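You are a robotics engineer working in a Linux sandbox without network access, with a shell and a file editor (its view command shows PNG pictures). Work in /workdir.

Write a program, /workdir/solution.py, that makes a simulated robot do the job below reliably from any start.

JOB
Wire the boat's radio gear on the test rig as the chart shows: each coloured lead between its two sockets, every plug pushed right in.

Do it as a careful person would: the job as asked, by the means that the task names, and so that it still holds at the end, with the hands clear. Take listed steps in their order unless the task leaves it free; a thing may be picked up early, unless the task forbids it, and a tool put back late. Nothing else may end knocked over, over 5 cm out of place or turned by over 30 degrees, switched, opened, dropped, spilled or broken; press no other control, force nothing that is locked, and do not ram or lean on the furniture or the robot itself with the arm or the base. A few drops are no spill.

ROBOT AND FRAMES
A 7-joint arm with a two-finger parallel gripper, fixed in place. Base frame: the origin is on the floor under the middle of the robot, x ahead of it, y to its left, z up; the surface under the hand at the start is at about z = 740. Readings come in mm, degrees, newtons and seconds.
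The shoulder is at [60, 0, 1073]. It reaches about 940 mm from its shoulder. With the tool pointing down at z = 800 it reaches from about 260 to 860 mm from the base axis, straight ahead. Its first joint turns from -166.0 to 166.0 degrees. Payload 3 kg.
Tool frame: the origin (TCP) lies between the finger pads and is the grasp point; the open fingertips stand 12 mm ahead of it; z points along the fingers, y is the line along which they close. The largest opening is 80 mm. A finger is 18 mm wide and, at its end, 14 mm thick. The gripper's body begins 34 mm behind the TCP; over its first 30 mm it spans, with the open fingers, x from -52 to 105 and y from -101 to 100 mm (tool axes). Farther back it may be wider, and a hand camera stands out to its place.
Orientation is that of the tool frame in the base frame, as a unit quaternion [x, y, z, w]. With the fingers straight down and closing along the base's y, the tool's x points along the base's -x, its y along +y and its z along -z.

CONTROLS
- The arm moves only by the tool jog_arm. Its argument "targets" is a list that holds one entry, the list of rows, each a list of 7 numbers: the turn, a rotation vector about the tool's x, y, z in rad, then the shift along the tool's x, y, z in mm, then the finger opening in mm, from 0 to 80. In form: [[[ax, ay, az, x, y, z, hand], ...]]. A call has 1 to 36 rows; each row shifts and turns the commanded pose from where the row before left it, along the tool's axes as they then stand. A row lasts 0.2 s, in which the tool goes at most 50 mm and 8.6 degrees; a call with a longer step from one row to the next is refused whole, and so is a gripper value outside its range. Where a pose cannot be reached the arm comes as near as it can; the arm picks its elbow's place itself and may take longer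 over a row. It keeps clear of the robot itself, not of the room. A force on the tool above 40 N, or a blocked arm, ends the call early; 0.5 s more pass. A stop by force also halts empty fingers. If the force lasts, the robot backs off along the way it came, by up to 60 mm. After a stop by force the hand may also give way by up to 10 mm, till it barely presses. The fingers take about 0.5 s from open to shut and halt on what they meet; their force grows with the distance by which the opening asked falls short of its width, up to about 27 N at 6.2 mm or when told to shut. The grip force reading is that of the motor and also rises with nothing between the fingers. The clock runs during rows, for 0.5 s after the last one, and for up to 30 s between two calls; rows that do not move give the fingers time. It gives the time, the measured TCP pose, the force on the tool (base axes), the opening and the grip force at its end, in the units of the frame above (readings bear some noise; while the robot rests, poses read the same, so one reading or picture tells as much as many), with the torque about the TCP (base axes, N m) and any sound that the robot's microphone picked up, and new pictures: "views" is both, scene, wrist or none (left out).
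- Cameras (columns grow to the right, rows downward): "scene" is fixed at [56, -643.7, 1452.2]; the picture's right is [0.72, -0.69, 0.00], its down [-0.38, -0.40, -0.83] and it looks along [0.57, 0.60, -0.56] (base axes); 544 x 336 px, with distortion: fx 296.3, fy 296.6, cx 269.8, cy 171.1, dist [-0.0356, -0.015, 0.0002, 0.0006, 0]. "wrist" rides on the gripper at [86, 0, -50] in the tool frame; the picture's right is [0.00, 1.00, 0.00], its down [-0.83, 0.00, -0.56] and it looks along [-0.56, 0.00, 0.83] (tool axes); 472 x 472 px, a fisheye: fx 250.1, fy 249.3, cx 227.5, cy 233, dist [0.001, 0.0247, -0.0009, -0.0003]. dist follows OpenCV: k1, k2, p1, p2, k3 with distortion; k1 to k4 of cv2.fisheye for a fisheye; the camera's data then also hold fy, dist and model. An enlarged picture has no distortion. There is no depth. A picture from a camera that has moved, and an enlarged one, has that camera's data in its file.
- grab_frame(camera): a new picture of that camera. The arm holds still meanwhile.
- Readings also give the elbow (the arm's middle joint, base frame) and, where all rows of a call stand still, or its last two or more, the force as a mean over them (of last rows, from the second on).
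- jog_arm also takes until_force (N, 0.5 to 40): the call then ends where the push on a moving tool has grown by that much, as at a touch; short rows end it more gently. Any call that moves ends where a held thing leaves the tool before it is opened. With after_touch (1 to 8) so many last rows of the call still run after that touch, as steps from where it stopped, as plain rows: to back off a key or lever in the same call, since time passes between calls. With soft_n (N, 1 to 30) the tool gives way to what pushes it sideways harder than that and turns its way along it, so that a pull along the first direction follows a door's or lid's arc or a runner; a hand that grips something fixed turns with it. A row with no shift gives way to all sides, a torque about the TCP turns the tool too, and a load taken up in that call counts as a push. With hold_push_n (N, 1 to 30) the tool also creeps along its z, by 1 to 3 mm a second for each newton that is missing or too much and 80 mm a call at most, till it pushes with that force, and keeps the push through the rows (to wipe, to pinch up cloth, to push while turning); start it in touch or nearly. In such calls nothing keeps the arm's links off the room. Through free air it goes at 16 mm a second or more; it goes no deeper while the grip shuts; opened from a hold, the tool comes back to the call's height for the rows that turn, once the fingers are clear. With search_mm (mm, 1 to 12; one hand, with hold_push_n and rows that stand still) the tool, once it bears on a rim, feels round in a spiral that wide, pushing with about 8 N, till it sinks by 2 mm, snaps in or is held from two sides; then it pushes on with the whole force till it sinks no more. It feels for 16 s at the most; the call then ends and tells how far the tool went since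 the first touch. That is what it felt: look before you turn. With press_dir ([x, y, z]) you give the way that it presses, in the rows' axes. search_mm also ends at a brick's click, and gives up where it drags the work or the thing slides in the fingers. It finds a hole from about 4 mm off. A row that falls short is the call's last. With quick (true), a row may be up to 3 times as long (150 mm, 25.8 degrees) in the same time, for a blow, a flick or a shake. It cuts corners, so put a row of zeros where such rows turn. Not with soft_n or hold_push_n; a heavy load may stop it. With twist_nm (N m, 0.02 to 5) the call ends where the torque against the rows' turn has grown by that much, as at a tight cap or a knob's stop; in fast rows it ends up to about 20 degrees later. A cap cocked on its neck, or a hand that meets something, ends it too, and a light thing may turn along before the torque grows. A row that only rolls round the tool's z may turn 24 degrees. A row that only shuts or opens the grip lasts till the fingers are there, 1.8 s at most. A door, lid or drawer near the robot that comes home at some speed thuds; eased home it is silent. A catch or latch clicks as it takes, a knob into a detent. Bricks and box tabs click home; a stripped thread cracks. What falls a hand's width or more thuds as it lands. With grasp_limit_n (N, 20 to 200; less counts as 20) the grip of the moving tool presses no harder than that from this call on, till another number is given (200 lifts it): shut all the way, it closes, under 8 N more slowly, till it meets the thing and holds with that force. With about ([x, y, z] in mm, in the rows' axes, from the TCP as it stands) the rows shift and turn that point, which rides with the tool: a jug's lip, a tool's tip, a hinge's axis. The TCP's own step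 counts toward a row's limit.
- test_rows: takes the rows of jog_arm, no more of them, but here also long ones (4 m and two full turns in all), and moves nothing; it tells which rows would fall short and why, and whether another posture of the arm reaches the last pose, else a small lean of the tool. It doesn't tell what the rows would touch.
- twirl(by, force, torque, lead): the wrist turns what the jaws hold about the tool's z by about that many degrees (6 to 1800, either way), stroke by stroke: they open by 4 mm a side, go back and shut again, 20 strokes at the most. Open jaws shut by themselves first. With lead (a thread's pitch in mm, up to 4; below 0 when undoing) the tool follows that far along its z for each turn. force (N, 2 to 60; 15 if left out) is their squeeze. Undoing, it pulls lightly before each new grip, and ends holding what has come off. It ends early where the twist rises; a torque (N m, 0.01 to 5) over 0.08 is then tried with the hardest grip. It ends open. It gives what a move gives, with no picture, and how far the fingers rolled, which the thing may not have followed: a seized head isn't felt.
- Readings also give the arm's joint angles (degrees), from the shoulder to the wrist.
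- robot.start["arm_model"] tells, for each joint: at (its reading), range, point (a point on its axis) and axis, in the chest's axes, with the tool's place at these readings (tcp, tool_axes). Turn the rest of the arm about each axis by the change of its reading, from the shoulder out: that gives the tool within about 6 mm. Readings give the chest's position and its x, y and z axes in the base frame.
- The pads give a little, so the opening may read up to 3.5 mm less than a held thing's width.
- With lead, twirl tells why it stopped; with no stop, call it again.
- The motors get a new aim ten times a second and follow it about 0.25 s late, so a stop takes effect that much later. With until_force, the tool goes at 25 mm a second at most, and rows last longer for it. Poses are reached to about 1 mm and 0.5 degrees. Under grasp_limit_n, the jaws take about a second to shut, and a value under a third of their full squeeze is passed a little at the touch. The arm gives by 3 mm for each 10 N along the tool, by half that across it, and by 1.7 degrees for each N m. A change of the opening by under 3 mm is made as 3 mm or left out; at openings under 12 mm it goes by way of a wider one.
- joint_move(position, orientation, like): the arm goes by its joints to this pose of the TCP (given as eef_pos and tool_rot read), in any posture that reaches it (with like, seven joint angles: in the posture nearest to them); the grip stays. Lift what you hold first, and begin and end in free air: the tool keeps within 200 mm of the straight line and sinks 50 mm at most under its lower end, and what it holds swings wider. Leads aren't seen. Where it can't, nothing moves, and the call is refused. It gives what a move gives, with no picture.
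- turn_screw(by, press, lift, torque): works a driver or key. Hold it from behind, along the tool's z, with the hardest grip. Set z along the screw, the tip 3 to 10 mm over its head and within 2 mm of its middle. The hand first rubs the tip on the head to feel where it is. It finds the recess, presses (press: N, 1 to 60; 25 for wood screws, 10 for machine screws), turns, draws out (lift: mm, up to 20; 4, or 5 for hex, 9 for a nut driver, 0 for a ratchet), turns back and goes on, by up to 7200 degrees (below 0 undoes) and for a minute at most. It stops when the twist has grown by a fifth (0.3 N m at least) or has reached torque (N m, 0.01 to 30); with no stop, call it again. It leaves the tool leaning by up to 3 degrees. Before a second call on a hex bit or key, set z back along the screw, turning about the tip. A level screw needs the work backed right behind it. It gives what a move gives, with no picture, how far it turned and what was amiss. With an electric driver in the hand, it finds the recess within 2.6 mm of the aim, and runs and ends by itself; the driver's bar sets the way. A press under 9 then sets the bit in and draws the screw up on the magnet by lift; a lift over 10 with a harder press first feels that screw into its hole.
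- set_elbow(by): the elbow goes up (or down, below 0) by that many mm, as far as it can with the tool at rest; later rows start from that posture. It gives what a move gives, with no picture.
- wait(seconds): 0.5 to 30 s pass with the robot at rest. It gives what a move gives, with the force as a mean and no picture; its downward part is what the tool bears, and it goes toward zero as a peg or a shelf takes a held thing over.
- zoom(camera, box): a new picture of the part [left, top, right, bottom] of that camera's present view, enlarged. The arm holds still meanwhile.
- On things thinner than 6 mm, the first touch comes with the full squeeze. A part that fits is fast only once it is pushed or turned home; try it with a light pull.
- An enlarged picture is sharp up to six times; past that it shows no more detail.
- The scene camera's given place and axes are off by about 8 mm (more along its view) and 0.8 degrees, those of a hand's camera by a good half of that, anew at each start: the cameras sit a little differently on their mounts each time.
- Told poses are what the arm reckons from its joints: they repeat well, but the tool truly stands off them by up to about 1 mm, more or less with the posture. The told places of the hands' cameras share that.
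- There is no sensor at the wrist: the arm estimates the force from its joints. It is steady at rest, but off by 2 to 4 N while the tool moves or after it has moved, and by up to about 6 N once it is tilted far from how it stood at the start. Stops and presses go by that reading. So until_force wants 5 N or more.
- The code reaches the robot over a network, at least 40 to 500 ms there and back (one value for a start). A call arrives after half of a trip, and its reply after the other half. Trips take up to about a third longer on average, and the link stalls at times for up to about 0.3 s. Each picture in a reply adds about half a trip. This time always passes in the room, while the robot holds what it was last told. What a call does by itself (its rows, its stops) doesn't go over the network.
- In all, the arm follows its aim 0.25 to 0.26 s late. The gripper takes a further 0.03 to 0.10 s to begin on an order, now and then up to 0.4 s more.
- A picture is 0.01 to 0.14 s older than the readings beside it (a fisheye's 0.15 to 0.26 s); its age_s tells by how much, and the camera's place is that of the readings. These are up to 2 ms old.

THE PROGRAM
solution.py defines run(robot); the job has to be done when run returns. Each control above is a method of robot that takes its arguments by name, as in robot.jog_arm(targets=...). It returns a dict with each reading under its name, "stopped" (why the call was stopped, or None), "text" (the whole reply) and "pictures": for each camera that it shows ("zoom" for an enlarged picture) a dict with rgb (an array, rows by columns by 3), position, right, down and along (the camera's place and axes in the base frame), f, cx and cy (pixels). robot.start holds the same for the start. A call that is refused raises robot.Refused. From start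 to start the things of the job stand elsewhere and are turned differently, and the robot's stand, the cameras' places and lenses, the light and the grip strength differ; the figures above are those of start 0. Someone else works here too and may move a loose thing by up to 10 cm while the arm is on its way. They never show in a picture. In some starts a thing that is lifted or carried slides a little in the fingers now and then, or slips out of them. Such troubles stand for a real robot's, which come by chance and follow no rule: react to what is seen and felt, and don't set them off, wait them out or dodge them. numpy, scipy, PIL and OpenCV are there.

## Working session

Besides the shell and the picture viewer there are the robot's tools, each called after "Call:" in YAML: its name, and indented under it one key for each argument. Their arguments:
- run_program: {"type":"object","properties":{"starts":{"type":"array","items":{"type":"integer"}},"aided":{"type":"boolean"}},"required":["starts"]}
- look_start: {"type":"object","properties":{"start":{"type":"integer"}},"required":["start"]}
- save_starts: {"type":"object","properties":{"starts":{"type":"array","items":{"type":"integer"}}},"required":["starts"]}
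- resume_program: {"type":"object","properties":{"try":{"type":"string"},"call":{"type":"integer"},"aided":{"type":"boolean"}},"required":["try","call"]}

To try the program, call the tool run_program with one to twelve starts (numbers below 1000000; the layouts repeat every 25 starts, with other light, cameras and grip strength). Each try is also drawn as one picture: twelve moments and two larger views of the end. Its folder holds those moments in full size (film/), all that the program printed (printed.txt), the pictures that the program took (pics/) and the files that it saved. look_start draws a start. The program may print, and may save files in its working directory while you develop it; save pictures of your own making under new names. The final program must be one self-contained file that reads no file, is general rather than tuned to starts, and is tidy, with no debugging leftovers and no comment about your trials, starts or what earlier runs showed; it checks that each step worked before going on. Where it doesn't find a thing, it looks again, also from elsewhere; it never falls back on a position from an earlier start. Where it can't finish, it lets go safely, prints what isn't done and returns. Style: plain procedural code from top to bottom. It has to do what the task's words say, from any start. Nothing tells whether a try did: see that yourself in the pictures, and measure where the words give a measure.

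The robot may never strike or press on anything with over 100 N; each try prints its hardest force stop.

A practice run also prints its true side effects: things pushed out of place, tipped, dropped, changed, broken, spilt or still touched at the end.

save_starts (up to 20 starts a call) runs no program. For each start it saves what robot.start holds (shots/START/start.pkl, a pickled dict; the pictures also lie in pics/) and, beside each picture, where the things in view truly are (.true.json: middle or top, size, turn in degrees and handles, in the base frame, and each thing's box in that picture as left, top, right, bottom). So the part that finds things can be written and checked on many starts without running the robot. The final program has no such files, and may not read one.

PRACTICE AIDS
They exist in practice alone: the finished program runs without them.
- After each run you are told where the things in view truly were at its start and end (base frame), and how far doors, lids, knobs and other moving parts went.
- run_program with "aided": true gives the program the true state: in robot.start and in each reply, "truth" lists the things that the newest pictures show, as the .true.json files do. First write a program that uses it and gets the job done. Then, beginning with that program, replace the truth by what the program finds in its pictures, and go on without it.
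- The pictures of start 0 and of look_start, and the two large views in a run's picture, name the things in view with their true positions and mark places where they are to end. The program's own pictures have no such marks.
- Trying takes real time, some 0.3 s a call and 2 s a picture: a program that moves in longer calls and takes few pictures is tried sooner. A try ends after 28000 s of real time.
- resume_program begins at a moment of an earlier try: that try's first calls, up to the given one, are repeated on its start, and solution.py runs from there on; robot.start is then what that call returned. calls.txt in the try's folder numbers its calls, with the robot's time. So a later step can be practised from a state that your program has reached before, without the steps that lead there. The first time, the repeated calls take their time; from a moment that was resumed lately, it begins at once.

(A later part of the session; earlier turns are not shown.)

View /workdir/v/c.png

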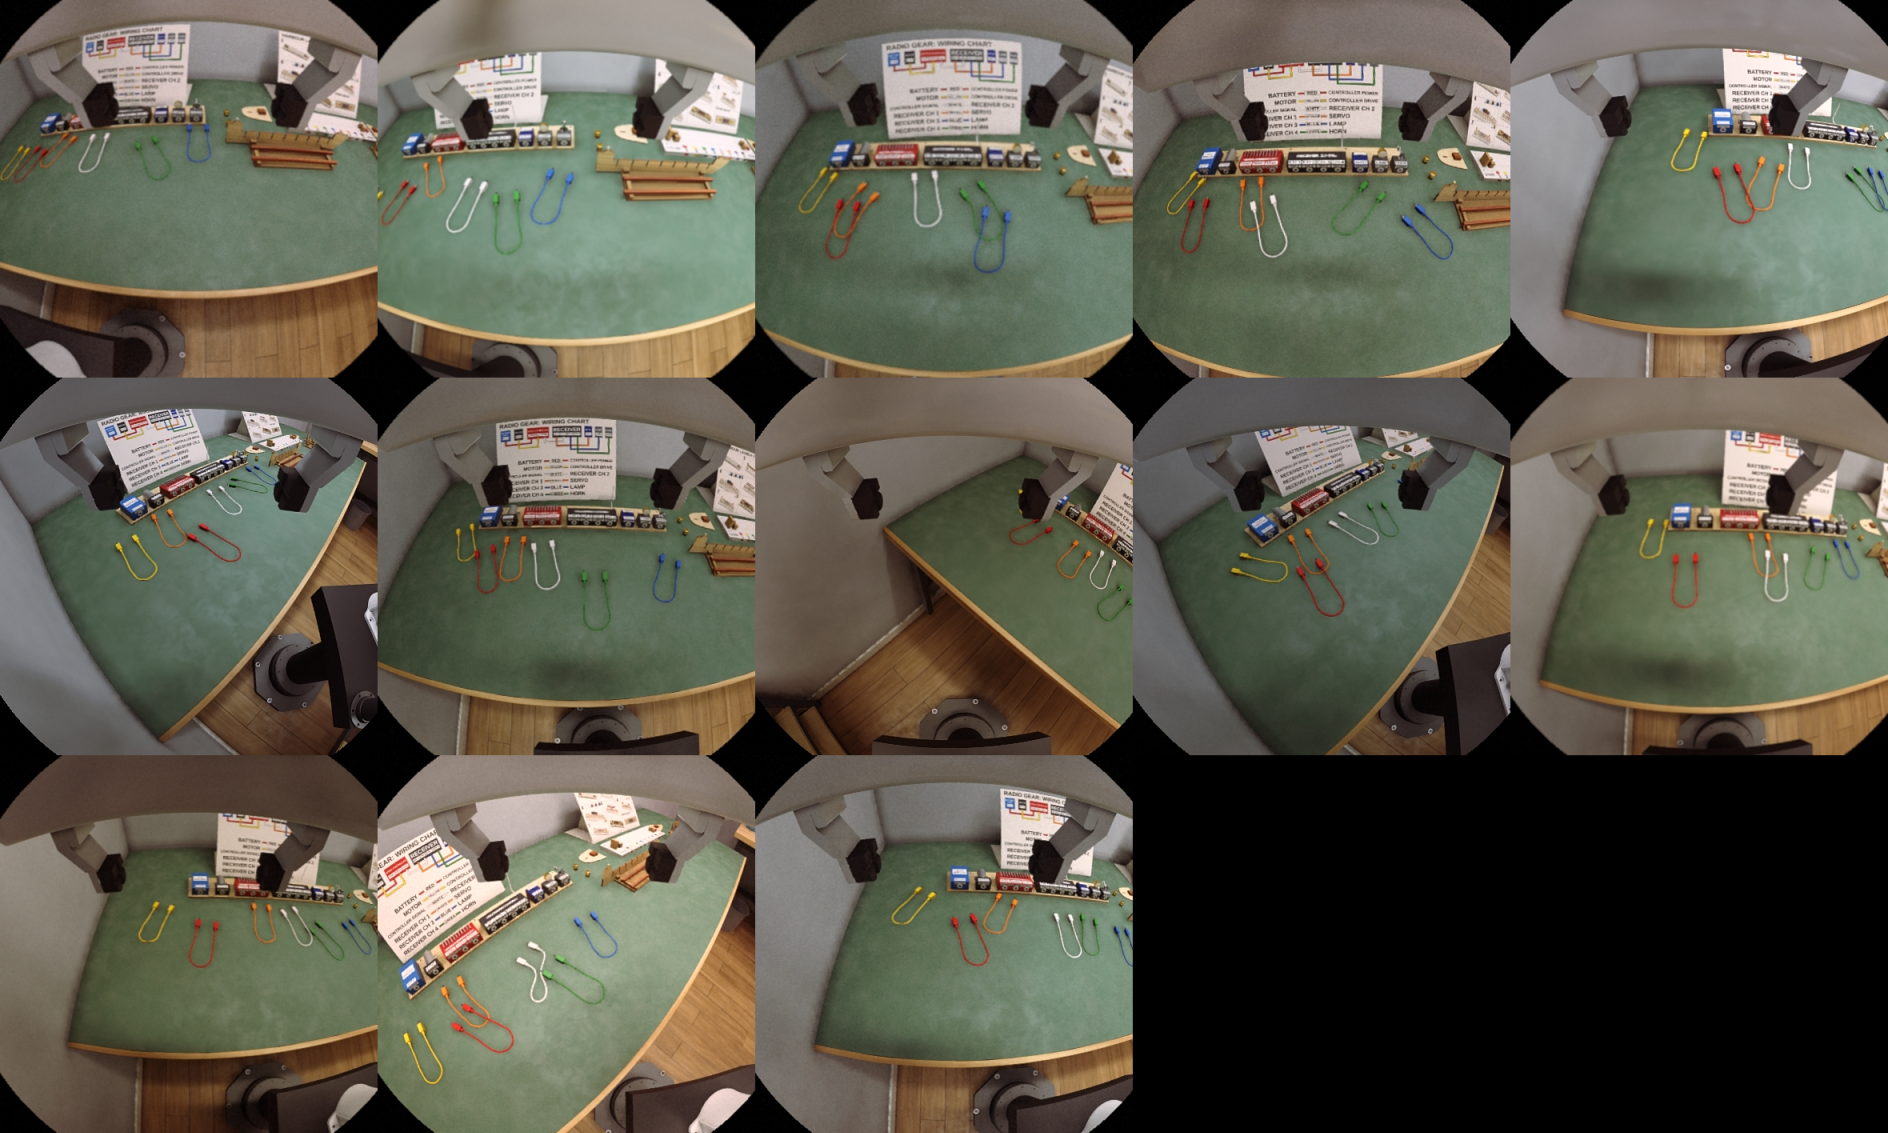

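```bash
cd /workdir; cat > lib0.py <<'EOF'
import numpy as np, cv2, pickle
from scipy.spatial.transform import Rotation as Rot

def tool_axes(yaw, pitch=0.0, roll=0.0):
    down = np.array([[-1., 0, 0], [0, 1, 0], [0, 0, -1]])
    return Rot.from_euler('ZYX', [yaw, -pitch, roll], degrees=True).as_matrix() @ down

def pose_of(r):
    return np.array(r['eef_pos'], float), Rot.from_quat(r['tool_rot']).as_matrix()

def rows_to(p0, R0, p1, R1, hand, step=40., turn=7.):
    rv = Rot.from_matrix(R0.T @ R1).as_rotvec()
    n = int(max(1, np.ceil(np.linalg.norm(p1 - p0) / step), np.ceil(np.degrees(np.linalg.norm(rv)) / turn)))
    rows = []
    for i in range(n):
        Ri = R0 @ Rot.from_rotvec(rv * i / n).as_matrix()
        rows.append([*map(float, rv / n), *map(float, Ri.T @ (p1 - p0) / n), float(hand)])
    return rows

def project(cam, P):
    P = np.asarray(P, float)
    d = P - np.asarray(cam['position'])
    x, y, z = d @ np.asarray(cam['right']), d @ np.asarray(cam['down']), d @ np.asarray(cam['along'])
    fy = cam.get('fy', cam['f'])
    if cam.get('model') == 'fisheye':
        r = np.hypot(x, y) + 1e-9
        t = np.arctan2(r, z); k = cam['dist']; t2 = t * t
        s = t * (1 + t2 * (k[0] + t2 * (k[1] + t2 * (k[2] + t2 * k[3])))) / r
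        a, b = x * s, y * s
    else:
        z = np.maximum(z, 1e-3)
        a, b = x / z, y / z
        if cam.get('dist') is not None and len(cam['dist']):
            k1, k2, p1, p2, k3 = cam['dist']
            r2 = np.minimum(a * a + b * b, 2.5); s = 1 + r2 * (k1 + r2 * (k2 + r2 * k3))
            a, b = a * s + 2 * p1 * a * b + p2 * (r2 + 2 * a * a), b * s + p1 * (r2 + 2 * b * b) + 2 * p2 * a * b
    return np.stack([cam['f'] * a + cam['cx'], fy * b + cam['cy']], -1)

def rays(cam, uv):
    uv = np.asarray(uv, float)
    a, b = (uv[..., 0] - cam['cx']) / cam['f'], (uv[..., 1] - cam['cy']) / cam.get('fy', cam['f'])
    if cam.get('model') == 'fisheye':
        td = np.hypot(a, b) + 1e-9; t = td.copy(); k = cam['dist']
        for _ in range(12):
            t2 = t * t
            t = td / (1 + t2 * (k[0] + t2 * (k[1] + t2 * (k[2] + t2 * k[3]))))
        v = np.stack([a / td * np.sin(t), b / td * np.sin(t), np.cos(t)], -1)
    else:
        v = np.stack([a, b, np.ones_like(a)], -1)
        v /= np.linalg.norm(v, axis=-1, keepdims=True)
    return v @ np.array([cam['right'], cam['down'], cam['along']])

def warp(cam, origin, du, dv, w, h):
    u, v = np.meshgrid(np.arange(w), np.arange(h))
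    uv = project(cam, np.asarray(origin) + u[..., None] * np.asarray(du) + v[..., None] * np.asarray(dv)).astype(np.float32)
    return cv2.remap(cam['rgb'], uv[..., 0], uv[..., 1], cv2.INTER_CUBIC)
EOF
cat > e1.py <<'EOF'
LOG=[]
def run(robot):
    r=robot.start
    def go(p,yaw=0,pitch=0,hand=80,views='wrist'):
        nonlocal r
        p0,R0=pose_of(r)
        rows=rows_to(p0,R0,np.array(p,float),tool_axes(yaw,pitch),hand)+[[0,0,0,0,0,0,hand]]*2
        r=robot.jog_arm(targets=[rows],views=views)
        print(p,yaw,pitch,'->',r['eef_pos'],r['tool_rot'],r['time'],r['stopped'],r['contact_force'])
        LOG.append(r)
    def zoom(box):
        z=robot.zoom(camera='wrist',box=box); LOG.append(z)
        print({k:v for k,v in z['pictures']['zoom'].items() if k!='rgb'},z['pictures']['zoom']['rgb'].shape, z.keys())
    go([600,150,950],0,15)
    print(r['text']); print(r.keys())
    zoom([120,230,340,450])
    go([640,130,830])
    zoom([120,180,340,400])
    go([690,100,800])
    zoom([150,200,310,360])
    go([700,206,800])
    zoom([130,130,330,330])
    go([690,330,790])
    go([700,-40,775])
    zoom([150,200,310,360])
    go([700,-40,775],hand=13)
    go([700,-40,900],hand=13,views='both')
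    pickle.dump(LOG,open('log.pkl','wb'))
EOF
cat lib0.py e1.py > solution.py
python3 -c "
from lib0 import *
d=pickle.load(open('shots/0/start.pkl','rb'))
im=warp(d['pictures']['wrist'],[900,550,746],[0,-1,0],[-1,0,0],850,450)
for x in range(500,900,50): cv2.line(im,(0,900-x),(15,900-x),(255,255,0)); cv2.putText(im,str(x),(15,900-x),0,0.4,(255,255,0))
for y in range(-250,550,50): cv2.line(im,(550-y,435),(550-y,450),(255,255,0)); cv2.putText(im,str(y),(550-y,435),0,0.4,(255,255,0))
cv2.imwrite('v/a.png',im[...,::-1])
"
```

```text
(no output)
```

View /workdir/v/a.png

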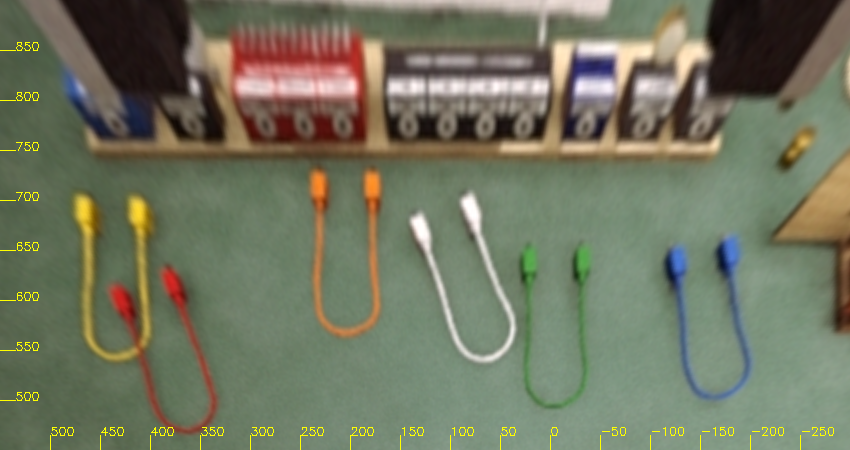

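Call:
run_program:
  starts: [0]

```text
start 0: the program ran to its end; ended at 16 s after 13 calls; force stops 0; side effects: none; picture: runs/004_start0/film.png
truly, at the start (base frame, mm): red lead middle [519.0, 374.0, 743.0]; red plug middle [590.0, 424.0, 747.0], turned -72.0 degrees; red plug middle [606.0, 374.0, 746.0], turned -72.0 degrees; yellow lead middle [591.0, 435.0, 743.0]; yellow plug middle [676.0, 459.0, 746.0], turned -92.0 degrees; yellow plug middle [674.0, 407.0, 746.0], turned -92.0 degrees; white lead middle [591.0, 78.0, 743.0]; white plug middle [659.0, 133.0, 746.0], turned -68.0 degrees; white plug middle [679.0, 85.0, 746.0], turned -68.0 degrees; orange lead middle [617.0, 207.0, 743.0]; orange plug middle [701.0, 232.0, 746.0], turned -91.0 degrees; orange plug middle [700.0, 180.0, 746.0], turned -91.0 degrees; blue lead middle [553.0, -159.0, 743.0]; blue plug middle [629.0, -117.0, 746.0], turned -78.0 degrees; blue plug middle [640.0, -168.0, 746.0], turned -78.0 degrees; green lead middle [546.0, -2.0, 743.0]
truly, at the end (base frame, mm): red lead middle [519.0, 374.0, 743.0]; yellow lead middle [591.0, 435.0, 743.0]; yellow plug middle [674.0, 407.0, 746.0], turned -92.0 degrees; white lead middle [591.0, 78.0, 743.0]; white plug middle [659.0, 133.0, 746.0], turned -68.0 degrees; white plug middle [679.0, 85.0, 746.0], turned -68.0 degrees; orange lead middle [617.0, 207.0, 743.0]; orange plug middle [701.0, 232.0, 746.0], turned -91.0 degrees; orange plug middle [700.0, 180.0, 746.0], turned -91.0 degrees; blue lead middle [553.0, -159.0, 743.0]; blue plug middle [629.0, -117.0, 746.0], turned -78.0 degrees; blue plug middle [640.0, -168.0, 746.0], turned -78.0 degrees; green lead middle [546.0, -2.0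, 743.0]; green plug middle [629.0, 27.0, 746.0], turned -88.0 degrees; green plug middle [631.0, -25.0, 746.0], turned -88.0 degrees; mooring post middle [737.0, -230.0, 751.0], turned -180.0 degrees
w', "joints allow a turn about the tool's z of", 'chest position', 'chest axes', 'pictures'])
{'position': array([504.2, 150.6, 976.6]), 'right': array([0.0026, 1.    , 0.0019]), 'down': array([ 0.6531, -0.0031,  0.7573]), 'along': array([ 7.573e-01, -7.000e-04, -6.531e-01]), 'f': 368.6, 'cx': 229.5, 'cy': 4.5, 'age_s': 0.158} (472, 472, 3) dict_keys(['stopped', 'text', '1.47 times; it has an f, cx and cy of its own', 'pictures'])
[640, 130, 830] 0 0 -> [640.4, 129.7, 830.3] [-0.001, 1.0, 0.001, 0.0] 4.4 None [-0.5, -1.6, -0.1]
{'position': array([554.8, 130.2, 881.1]), 'right': array([-9.0e-04,  1.0e+00,  2.6e-03]), 'down': array([ 8.269e-01, -7.000e-04,  5.624e-01]), 'along': array([ 0.5624,  0.0028, -0.8269]), 'f': 423.3, 'cx': 229.5, 'cy': 104.4, 'age_s': 0.16} (472, 472, 3) dict_keys(['stopped', 'text', '1.69 times; it has an f, cx and cy of its own', 'pictures'])
[690, 100, 800] 0 0 -> [689.8, 100.2, 799.8] [-0.001, 1.0, 0.001, 0.0] 6.0 None [0.1, -1.6, -0.1]
{'position': array([604. , 100.4, 850.4]), 'right': array([-0.0013,  1.    ,  0.0024]), 'down': array([ 8.267e-01, -3.000e-04,  5.627e-01]), 'along': array([ 0.5627,  0.0028, -0.8267]), 'f': 649.6, 'cx': 228.0, 'cy': 92.3, 'age_s': 0.171} (472, 472, 3) dict_keys(['stopped', 'text', '2.60 times; it has an f, cx and cy of its own', 'pictures'])
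[700, 206, 800] 0 0 -> [699.9, 206.4, 799.8] [0.0, 1.0, -0.002, -0.001] 7.8 None [0.3, -1.0, 0.1]
{'position': array([614.5, 206.7, 850.3]), 'right': array([-7.0e-04,  1.0e+00, -1.4e-03]), 'down': array([0.8275, 0.0013, 0.5614]), 'along': array([ 5.614e-01, -8.000e-04, -8.275e-01]), 'f': 524.3, 'cx': 229.2, 'cy': 243.7, 'age_s': 0.176} (472, 472, 3) dict_keys(['stopped', 'text', '2.10 times; it has an f, cx and cy of its own', 'pictures'])
[690, 330, 790] 0 0 -> [690.2, 329.8, 789.9] [0.0, 1.0, 0.001, 0.001] 9.9 None [-0.4, -2.8, -1.0]
[700, -40, 775] 0 0 -> [700.4, -40.0, 775.5] [0.0, 1.0, 0.001, 0.002] 12.9 None [1.5, -2.5, -0.1]
{'position': array([614.8, -39.7, 826.1]), 'right': array([9.0e-04, 1.0e+00, 2.3e-03]), 'down': array([ 0.825 , -0.002 ,  0.5651]), 'along': array([ 0.5651,  0.0014, -0.825 ]), 'f': 649.6, 'cx': 228.0, 'cy': 92.3, 'age_s': 0.166} (472, 472, 3) dict_keys(['stopped', 'text', '2.60 times; it has an f, cx and cy of its own', 'pictures'])
[700, -40, 775] 0 0 -> [699.8, -40.5, 775.6] [0.001, 1.0, -0.001, -0.001] 14.4 None [1.4, -0.8, 1.1]
[700, -40, 900] 0 0 -> [700.1, -40.1, 900.1] [0.001, 1.0, -0.002, 0.0] 16.2 None [0.7, -3.5, 0.1]
```

```bash
cd /workdir; ls -R runs/004_start0 | head -60; head -24 runs/004_start0/printed.txt | cut -c1-300; cat runs/004_start0/calls.txt | cut -c1-150; python3 -c "
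import cv2,glob,numpy as np
fs=sorted(glob.glob('runs/004_start0/pics/*.png'))
fs=[f for f in fs if 'scene' not in f and '/000' not in f]
print(fs)
ims=[cv2.imread(f)[::-1,::-1] for f in fs][:12]
cv2.imwrite('v/a.png',np.vstack([np.hstack(ims[i*4:i*4+4]) for i in range(3)]))
"
```

```text
runs/004_start0:
calls.txt
film
film.png
log.pkl
pics
printed.txt
solution.py

runs/004_start0/film:
00_0s.png
01_0s.png
02_6s.png
03_6s.png
04_6s.png
05_13s.png
06_13s.png
07_16s.png
08_16s.png
09_16s.png
10_16s.png
11_16s.png

runs/004_start0/pics:
000_scene.json
000_scene.png
000_wrist.json
000_wrist.png
001_wrist.json
001_wrist.png
002_zoom.json
002_zoom.png
003_wrist.json
003_wrist.png
004_zoom.json
004_zoom.png
005_wrist.json
005_wrist.png
007_zoom.json
007_zoom.png
008_wrist.json
008_wrist.png
009_zoom.json
009_zoom.png
010_wrist.json
010_wrist.png
011_wrist.json
011_wrist.png
013_zoom.json
013_zoom.png
014_wrist.json
014_wrist.png
015_scene.json
015_scene.png
015_wrist.json
015_wrist.png
[600, 150, 950] 0 15 -> [599.8, 150.0, 950.0] [0.002, 0.991, 0.0, 0.13] 2.4 None [-1.0, -2.2, -1.3]
time: 2.4
eef_pos: [599.8, 150.0, 950.0]
tool_rot: [0.002, 0.991, 0.0, 0.13]
contact_force: [-1.0, -2.2, -1.3]
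mean force: [0.46, -2.12, -0.67]
wrist_torque: [0.1, -0.21, 0.18]
finger_gap: 80.0
finger_force: 0.1
joint angles: [69.9, 11.5, -53.0, 134.4, 10.7, 24.7, 9.5]
elbow: [160.1, 81.9, 1372.9]
joints allow a turn about the tool's z of: [140.0, -230.0]
chest position: [-0.1, 0.0, 1073.1]
chest axes: [[1.0, 0.0, 0.0], [0.0, 1.0, 0.0], [0.0, 0.0, 1.0]]
dict_keys(['stopped', 'text', 'time', 'eef_pos', 'tool_rot', 'contact_force', 'mean force', 'wrist_torque', 'finger_gap', 'finger_force', 'joint angles', 'elbow', "joints allow a turn about the tool's z of", 'chest position', 'chest axes', 'pictures'])
{'position': array([504.2, 150.6, 976.6]), 'right': array([0.0026, 1.    , 0.0019]), 'down': array([ 0.6531, -0.0031,  0.7573]), 'along': array([ 7.573e-01, -7.000e-04, -6.531e-01]), 'f': 368.6, 'cx': 229.5, 'cy': 4.5, 'age_s': 0.158} (472, 472, 3) dict_keys(['stopped', 'text', '1.47 times; it has a
[640, 130, 830] 0 0 -> [640.4, 129.7, 830.3] [-0.001, 1.0, 0.001, 0.0] 4.4 None [-0.5, -1.6, -0.1]
{'position': array([554.8, 130.2, 881.1]), 'right': array([-9.0e-04,  1.0e+00,  2.6e-03]), 'down': array([ 8.269e-01, -7.000e-04,  5.624e-01]), 'along': array([ 0.5624,  0.0028, -0.8269]), 'f': 423.3, 'cx': 229.5, 'cy': 104.4, 'age_s': 0.16} (472, 472, 3) dict_keys(['stopped', 'text', '1.69 times; i
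[690, 100, 800] 0 0 -> [689.8, 100.2, 799.8] [-0.001, 1.0, 0.001, 0.0] 6.0 None [0.1, -1.6, -0.1]
{'position': array([604. , 100.4, 850.4]), 'right': array([-0.0013,  1.    ,  0.0024]), 'down': array([ 8.267e-01, -3.000e-04,  5.627e-01]), 'along': array([ 0.5627,  0.0028, -0.8267]), 'f': 649.6, 'cx': 228.0, 'cy': 92.3, 'age_s': 0.171} (472, 472, 3) dict_keys(['stopped', 'text', '2.60 times; it h
[700, 206, 800] 0 0 -> [699.9, 206.4, 799.8] [0.0, 1.0, -0.002, -0.001] 7.8 None [0.3, -1.0, 0.1]
{'position': array([614.5, 206.7, 850.3]), 'right': array([-7.0e-04,  1.0e+00, -1.4e-03]), 'down': array([0.8275, 0.0013, 0.5614]), 'along': array([ 5.614e-01, -8.000e-04, -8.275e-01]), 'f': 524.3, 'cx': 229.2, 'cy': 243.7, 'age_s': 0.176} (472, 472, 3) dict_keys(['stopped', 'text', '2.10 times; it 
[690, 330, 790] 0 0 -> [690.2, 329.8, 789.9] [0.0, 1.0, 0.001, 0.001] 9.9 None [-0.4, -2.8, -1.0]
[700, -40, 775] 0 0 -> [700.4, -40.0, 775.5] [0.0, 1.0, 0.001, 0.002] 12.9 None [1.5, -2.5, -0.1]
1 2.4 s jog_arm
2 2.5 s zoom
3 4.4 s jog_arm
4 4.5 s zoom
5 6.0 s jog_arm
6 6.2 s zoom
7 7.8 s jog_arm
8 8.0 s zoom
9 9.9 s jog_arm
10 12.9 s jog_arm
11 13.1 s zoom
12 14.4 s jog_arm
13 16.2 s jog_arm
['runs/004_start0/pics/001_wrist.png', 'runs/004_start0/pics/002_zoom.png', 'runs/004_start0/pics/003_wrist.png', 'runs/004_start0/pics/004_zoom.png', 'runs/004_start0/pics/005_wrist.png', 'runs/004_start0/pics/007_zoom.png', 'runs/004_start0/pics/008_wrist.png', 'runs/004_start0/pics/009_zoom.png', 'runs/004_start0/pics/010_wrist.png', 'runs/004_start0/pics/011_wrist.png', 'runs/004_start0/pics/013_zoom.png', 'runs/004_start0/pics/014_wrist.png', 'runs/004_start0/pics/015_wrist.png']
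```

View /workdir/v/a.png

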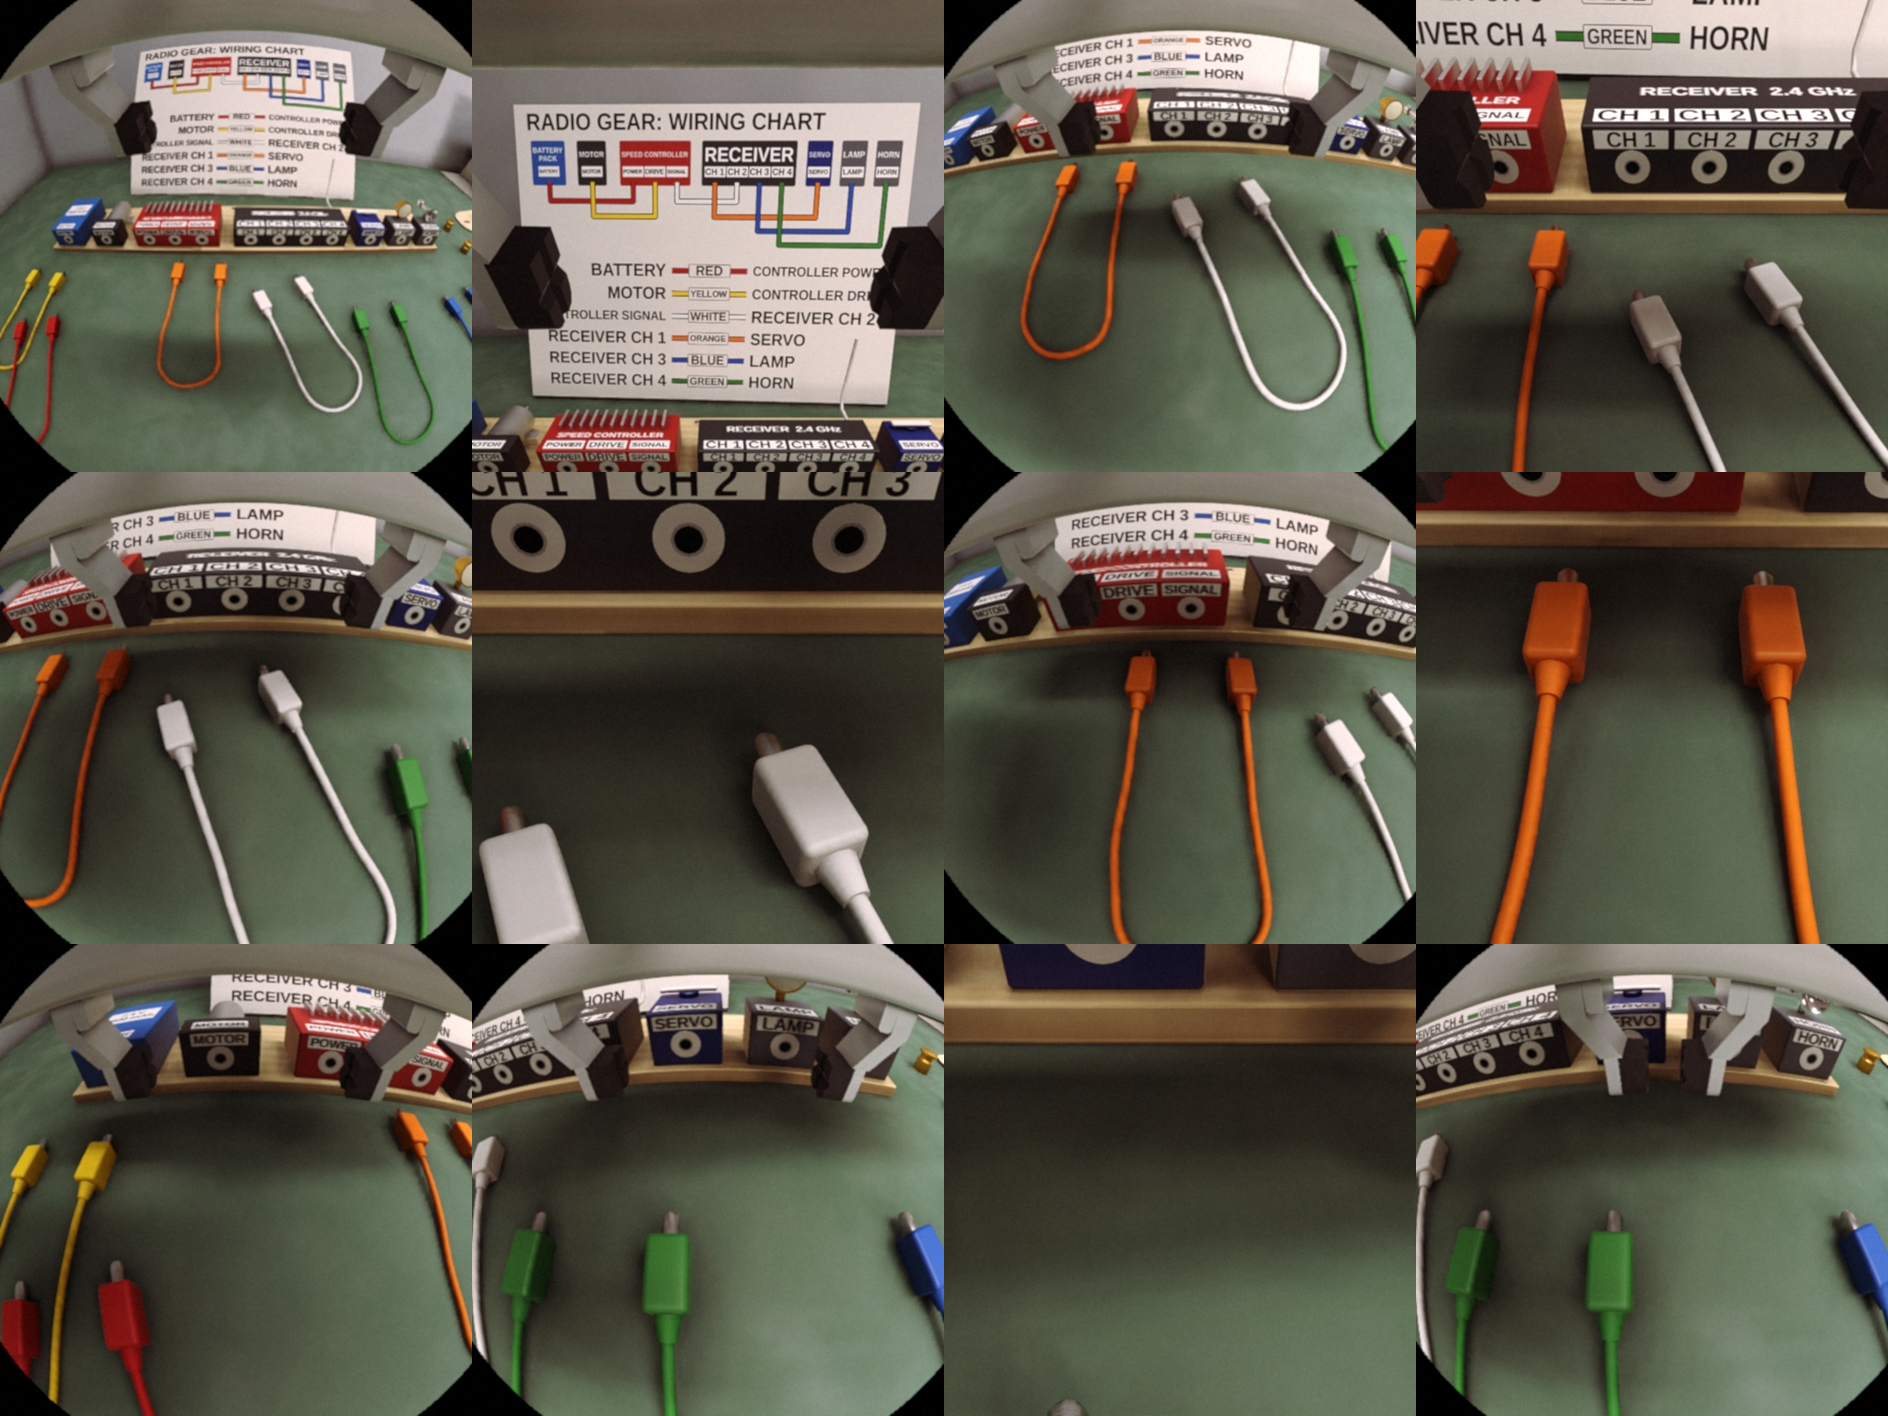

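```bash
cd /workdir; cat > t1.py <<'EOF'
from lib0 import *
L=pickle.load(open('runs/004_start0/log.pkl','rb'))
cams=[list(r['pictures'].values())[-1] for r in L]
ims=[]
for i in (0,2,4,6,8,9):
    im=warp(cams[i],[750,470,795],[0,-.4,0],[0,0,-.4],1640,150)
    ims.append(im)
im=np.vstack(ims)
for y in range(-150,470,50): cv2.putText(im,str(y),(int((470-y)/.4),12),0,0.4,(255,255,0)); cv2.line(im,(int((470-y)/.4),0),(int((470-y)/.4),20),(255,255,0))
cv2.imwrite('v/a.png',im[...,::-1])
EOF
python3 t1.py
```

```text
(no output)
```

View /workdir/v/a.png

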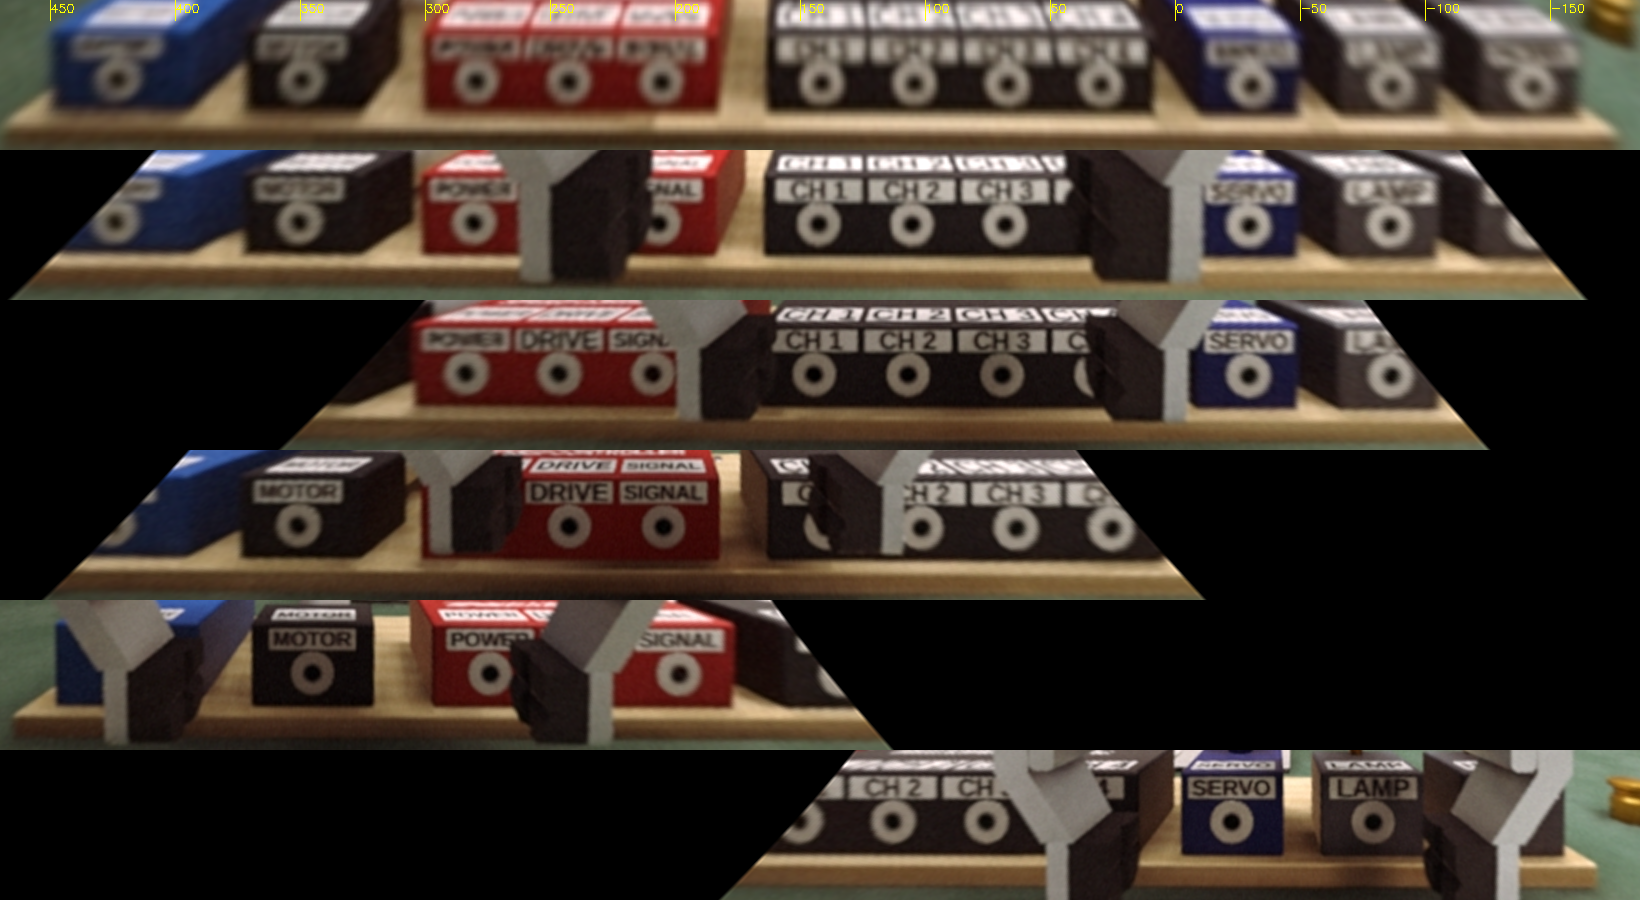

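```bash
cd /workdir; cat > t2.py <<'EOF'
from lib0 import *
from scipy.optimize import least_squares
L=pickle.load(open('runs/004_start0/log.pkl','rb'))
def tmpl(res):
    n=int(10.5/res); y,x=np.mgrid[-n:n+1,-n:n+1]*res; r=np.hypot(x,y)
    t=np.clip((r-3.3)/.8+.5,0,1)*np.clip((8.4-r)/.8+.5,0,1)
    return t.astype(np.float32),((r<10.5)&(y>-8.7)).astype(np.float32)
def ring(cam,P,rad=10,res=.3):
    t,m=tmpl(res); n=t.shape[0]//2+int(rad/res)
    du=np.array([0,-res,0]);dv=np.array([0,0,-res])
    im=warp(cam,P-n*du-n*dv,du,dv,2*n+1,2*n+1).min(2).astype(np.float32)
    c=np.nan_to_num(cv2.matchTemplate(im,t,cv2.TM_CCOEFF_NORMED,mask=m),posinf=0,neginf=0)
    j,i=np.unravel_index(c.argmax(),c.shape); k=c.shape[0]//2
    if min(i,j)==0 or max(i,j)==2*k: return None,0
    di=.5*(c[j,i-1]-c[j,i+1])/(c[j,i-1]-2*c[j,i]+c[j,i+1]);dj=.5*(c[j-1,i]-c[j+1,i])/(c[j-1,i]-2*c[j,i]+c[j+1,i])
    return P+(i+di-k)*du+(j+dj-k)*dv,c[j,i]
ys=np.array([418,346,276,240,204,141,105,69,33,-26,-80,-134.])
obs=[]
for v,r in enumerate(L):
    for nm,cam in r['pictures'].items():
        if nm=='scene':continue
        s=''
        for k,y in enumerate(ys):
            Q,c=ring(cam,np.array([744,y,765.]))
            s+=f' {c:.2f}'
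            if c>.8: obs.append((cam,k,project(cam,Q)))
        print(v,nm,s)
def fix(cam,m):
    A=np.array([cam['right'],cam['down'],cam['along']]).T
    A2=A@Rot.from_rotvec(m[3:]/100).as_matrix()
    return dict(cam,position=cam['position']+A@m[:3],right=A2[:,0],down=A2[:,1],along=A2[:,2])
def res(x):
    out=[]
    for cam,k,uv in obs:
        P=np.array([x[0]+x[2]*(x[9+k]-140)/1000,x[9+k],x[1]])
        out+=list((project(fix(cam,x[3:9]),P)-uv)*np.linalg.norm(P-cam['position'])/cam['f']/.3)
    return np.array(out+list(x[3:6]/4)+list(x[6:9]/.8))
s=least_squares(res,np.r_[744,765,0,np.zeros(6),ys])
print(np.round(s.x,2),np.std(s.fun)*.3,len(obs)); print(np.round(s.x[9]-s.x[9:],2)); print(np.round(np.sqrt(np.diag(np.linalg.inv(s.jac.T@s.jac))),2))
EOF
python3 t2.py
```

```text
0 wrist  0.80 0.87 0.88 0.89 0.87 0.86 0.87 0.88 0.87 0.82 0.83 0.81
1 zoom  0.00 0.63 0.62 0.63 0.62 0.62 0.62 0.61 0.60 0.58 0.00 0.00
2 wrist  0.81 0.89 0.91 0.25 0.71 0.93 0.94 0.93 0.00 0.91 0.90 0.38
3 zoom  0.00 0.00 0.00 0.28 0.74 0.98 0.98 0.98 0.44 0.00 0.00 0.00
4 wrist  0.00 0.00 0.91 0.93 0.87 0.95 0.96 0.96 0.40 0.94 0.92 0.00
5 zoom  0.00 0.00 0.00 0.00 0.00 0.95 0.96 0.94 0.00 0.00 0.00 0.00
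6 wrist  0.34 0.94 0.37 0.96 0.96 0.41 0.76 0.94 0.92 0.00 0.00 0.00
7 zoom  0.00 0.00 0.21 0.46 0.48 0.33 0.00 0.00 0.00 0.00 0.00 0.00
8 wrist  0.00 0.97 0.96 0.31 0.94 0.33 0.00 0.00 0.00 0.00 0.00 0.00
9 wrist  0.00 0.00 0.00 0.00 0.00 0.45 0.95 0.96 0.00 0.97 0.93 0.27
10 zoom  0.00 0.00 0.00 0.00 0.00 0.00 0.00 0.00 0.00 0.29 0.37 0.00
11 wrist  0.00 0.00 0.00 0.00 0.00 0.44 0.95 0.96 0.96 0.00 0.32 0.95
12 wrist  0.00 0.00 0.17 0.75 0.83 0.87 0.88 0.89 0.90 0.91 0.90 0.90
[ 7.4419e+02  7.6213e+02  2.5000e-01 -1.3900e+00 -3.1200e+00  5.8000e+00
  2.6000e-01  3.9000e-01 -3.6000e-01  4.1608e+02  3.4407e+02  2.7610e+02
  2.4005e+02  2.0421e+02  1.4208e+02  1.0608e+02  7.0120e+01  3.4070e+01
 -2.3940e+01 -7.7870e+01 -1.3188e+02] 0.2377245793158087 58
[  0.    72.01 139.98 176.03 211.87 274.   310.   345.96 382.01 440.02
 493.95 547.96]
[0.76 0.95 0.66 3.96 0.92 0.69 0.11 0.05 0.05 3.99 3.97 3.97 3.97 3.96
 3.96 3.96 3.96 3.96 3.96 3.96 3.97]
```

```bash
cd /workdir; cat > t3.py <<'EOF'
from lib0 import *
import time
SOCK=np.array([0,72,140,176,212,274,310,346,382,440,494,548.])
def sample(img,cam,P):
    uv=project(cam,P).astype(np.float32)
    return cv2.remap(img,uv[...,0],uv[...,1],cv2.INTER_CUBIC)
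def spot_rig(cam):
    grey=cam['rgb'].min(2).astype(np.float32)
    big=cv2.resize(grey,None,fx=2,fy=2,interpolation=cv2.INTER_CUBIC)
    pits=(big<=cv2.erode(big,np.ones((5,5))))&(cv2.dilate(big,np.ones((13,13)))>big+25)
    uv=np.argwhere(pits)[:,::-1]/2-.25
    d=rays(cam,uv); d=d[d[:,2]<-.15]
    P=cam['position']+d*((762-cam['position'][2])/d[:,2])[:,None]
    P=P[np.hypot(P[:,0],P[:,1])<1100]
    a=np.arange(12)*np.pi/6; b=np.radians([-10,20,55,90,125,160,190])
    ring=np.r_[[[0,0]]*4,np.c_[np.cos(a),np.sin(a)]*5.8,np.c_[np.cos(b),np.sin(b)]*11]
    t=np.r_[[0]*4,[1]*12,[0]*7]; t=(t-t.mean())/np.linalg.norm(t-t.mean())
    best=(0,None)
    for yaw in np.radians(np.arange(-90,91,15)):
        side=np.array([np.sin(yaw),-np.cos(yaw),0])
        v=sample(grey,cam,P[:,None]+ring[:,:1]*side-ring[:,1:]*[0,0,1])
        v=v-v.mean(1,keepdims=True)
        c=v@t/(np.linalg.norm(v,axis=1)+20)
        k=np.argsort(-c)[:40]; k=k[c[k]>.35]
        Q,w=P[k,:2],c[k]
        for i in range(len(Q)):
            for j in range(len(Q)):
                e=Q[j]-Q[i]; n=np.linalg.norm(e)
                if n<100 or e@side[:2]<n*np.cos(.2): continue
                for s0,s1 in np.argwhere(abs(SOCK[None]-SOCK[:,None]-n)<.035*n):
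                    S=Q[i]+np.outer(SOCK-SOCK[s0],e/(SOCK[s1]-SOCK[s0]))
                    D=np.linalg.norm(S[:,None]-Q,axis=2)
                    sc=(w*np.exp(-(D/4)**2)).max(1).sum()
                    if sc>best[0]: best=(sc,S)
    return best
if __name__=='__main__':
  for i in range(25):
    d=pickle.load(open(f'shots/{i}/start.pkl','rb'))
    t=time.time()
    sc,S=spot_rig(d['pictures']['wrist'])
    if S is None: print(i,None); continue
    e=S[-1]-S[0]; yaw=np.arctan2(e[0],-e[1]); n=np.array([np.cos(yaw),np.sin(yaw)])
    print(i,round(sc,1),S[0].round(),S[-1].round(),round(np.degrees(yaw)),'dist',round((S[0]-[60,0])@n),'reach',np.linalg.norm(S[[0,-1]]-25*n-[60,0],axis=1).round(),round(time.time()-t,1))
EOF
python3 t3.py
```

```text
0 8.8 [754. 420.] [ 751. -139.] 0 dist 692 reach [790. 681.] 0.1
1 7.9 [741. 232.] [ 746. -326.] 1 dist 683 reach [696. 738.] 0.2
2 10.4 [471. 643.] [864. 255.] 45 dist 746 reach [739. 821.] 0.2
3 10.5 [337. 792.] [726. 401.] 45 dist 755 reach [816. 753.] 0.2
4 5.7 [334. 785.] [720. 397.] 45 dist 748 reach [809. 746.] 0.1
5 3.9 [738. 264.] [ 735. -282.] 0 dist 676 reach [704. 709.] 0.1
6 9.4 [335. 796.] [728. 402.] 45 dist 757 reach [820. 755.] 0.2
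7 6.7 [742. 307.] [ 742. -235.] 0 dist 682 reach [725. 698.] 0.2
8 2.5 [745. 319.] [ 746. -232.] 0 dist 686 reach [733. 701.] 0.0
9 2.9 [334. 775.] [720. 385.] 45 dist 740 reach [799. 740.] 0.1
10 10.0 [742. 310.] [ 741. -237.] 0 dist 681 reach [727. 697.] 0.2
11 9.9 [742. 367.] [ 743. -179.] 0 dist 682 reach [752. 682.] 0.2
12 4.4 [757. 286.] [ 753. -279.] 0 dist 695 reach [730. 724.] 0.1
13 4.9 [738. 280.] [ 738. -269.] 0 dist 678 reach [711. 706.] 0.1
14 3.3 [753. 368.] [ 746. -187.] -1 dist 688 reach [763. 687.] 0.1
15 9.5 [738. 397.] [ 739. -133.] 0 dist 679 reach [764. 667.] 0.2
16 7.5 [738. 272.] [ 740. -271.] 0 dist 679 reach [707. 709.] 0.2
17 5.4 [401. 711.] [782. 318.] 44 dist 740 reach [765. 765.] 0.2
18 9.4 [748. 407.] [ 742. -140.] -1 dist 683 reach [778. 672.] 0.2
19 5.3 [ 816. -297.] [ 430. -677.] -45 dist 742 reach [789. 747.] 0.1
20 4.4 [475. 640.] [862. 259.] 45 dist 747 reach [738. 820.] 0.2
21 3.8 [738. 173.] [ 737. -369.] 0 dist 678 reach [675. 749.] 0.1
22 6.7 [741. 374.] [ 744. -157.] 0 dist 683 reach [755. 678.] 0.1
23 9.8 [380. 747.] [766. 356.] 45 dist 752 reach [789. 767.] 0.2
24 9.3 [752. 311.] [ 751. -252.] 0 dist 691 reach [736. 712.] 0.2
```

```bash
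cd /workdir; cat > t4.py <<'EOF'
from lib0 import *
L=pickle.load(open('runs/004_start0/log.pkl','rb'))
def fix(cam,m):
    A=np.array([cam['right'],cam['down'],cam['along']]).T
    A2=A@Rot.from_rotvec(m[3:]/100).as_matrix()
    return dict(cam,position=cam['position']+A@m[:3],right=A2[:,0],down=A2[:,1],along=A2[:,2])
m=np.array([-1.39,-3.12,5.8,.26,.39,-.36])
ims=[]
for v,c,z in ((9,(631,-25),753),(9,(631,-25),746.5),(7,(700,180),753),(7,(700,180),746.5),(5,(679,85),753),(8,(606,374),746.5)):
    cam=fix(list(L[v]['pictures'].values())[0],m)
    im=warp(cam,[c[0]+35,c[1]+15,z],[0,-.1,0],[-.1,0,0],300,700)
    im=(255*(im/255.)**.7).astype(np.uint8)
    for k in range(0,700,50): cv2.line(im,(0,k),(40 if k==350 else 20,k),(255,255,0)); cv2.putText(im,str(35-k//10),(22,k+4),0,.4,(255,255,0))
    for k in range(0,300,50): cv2.line(im,(k,0),(k,20),(255,255,0))
    ims.append(im)
cv2.imwrite('v/a.png',np.hstack(ims)[...,::-1])
EOF
python3 t4.py
```

```text
(no output)
```

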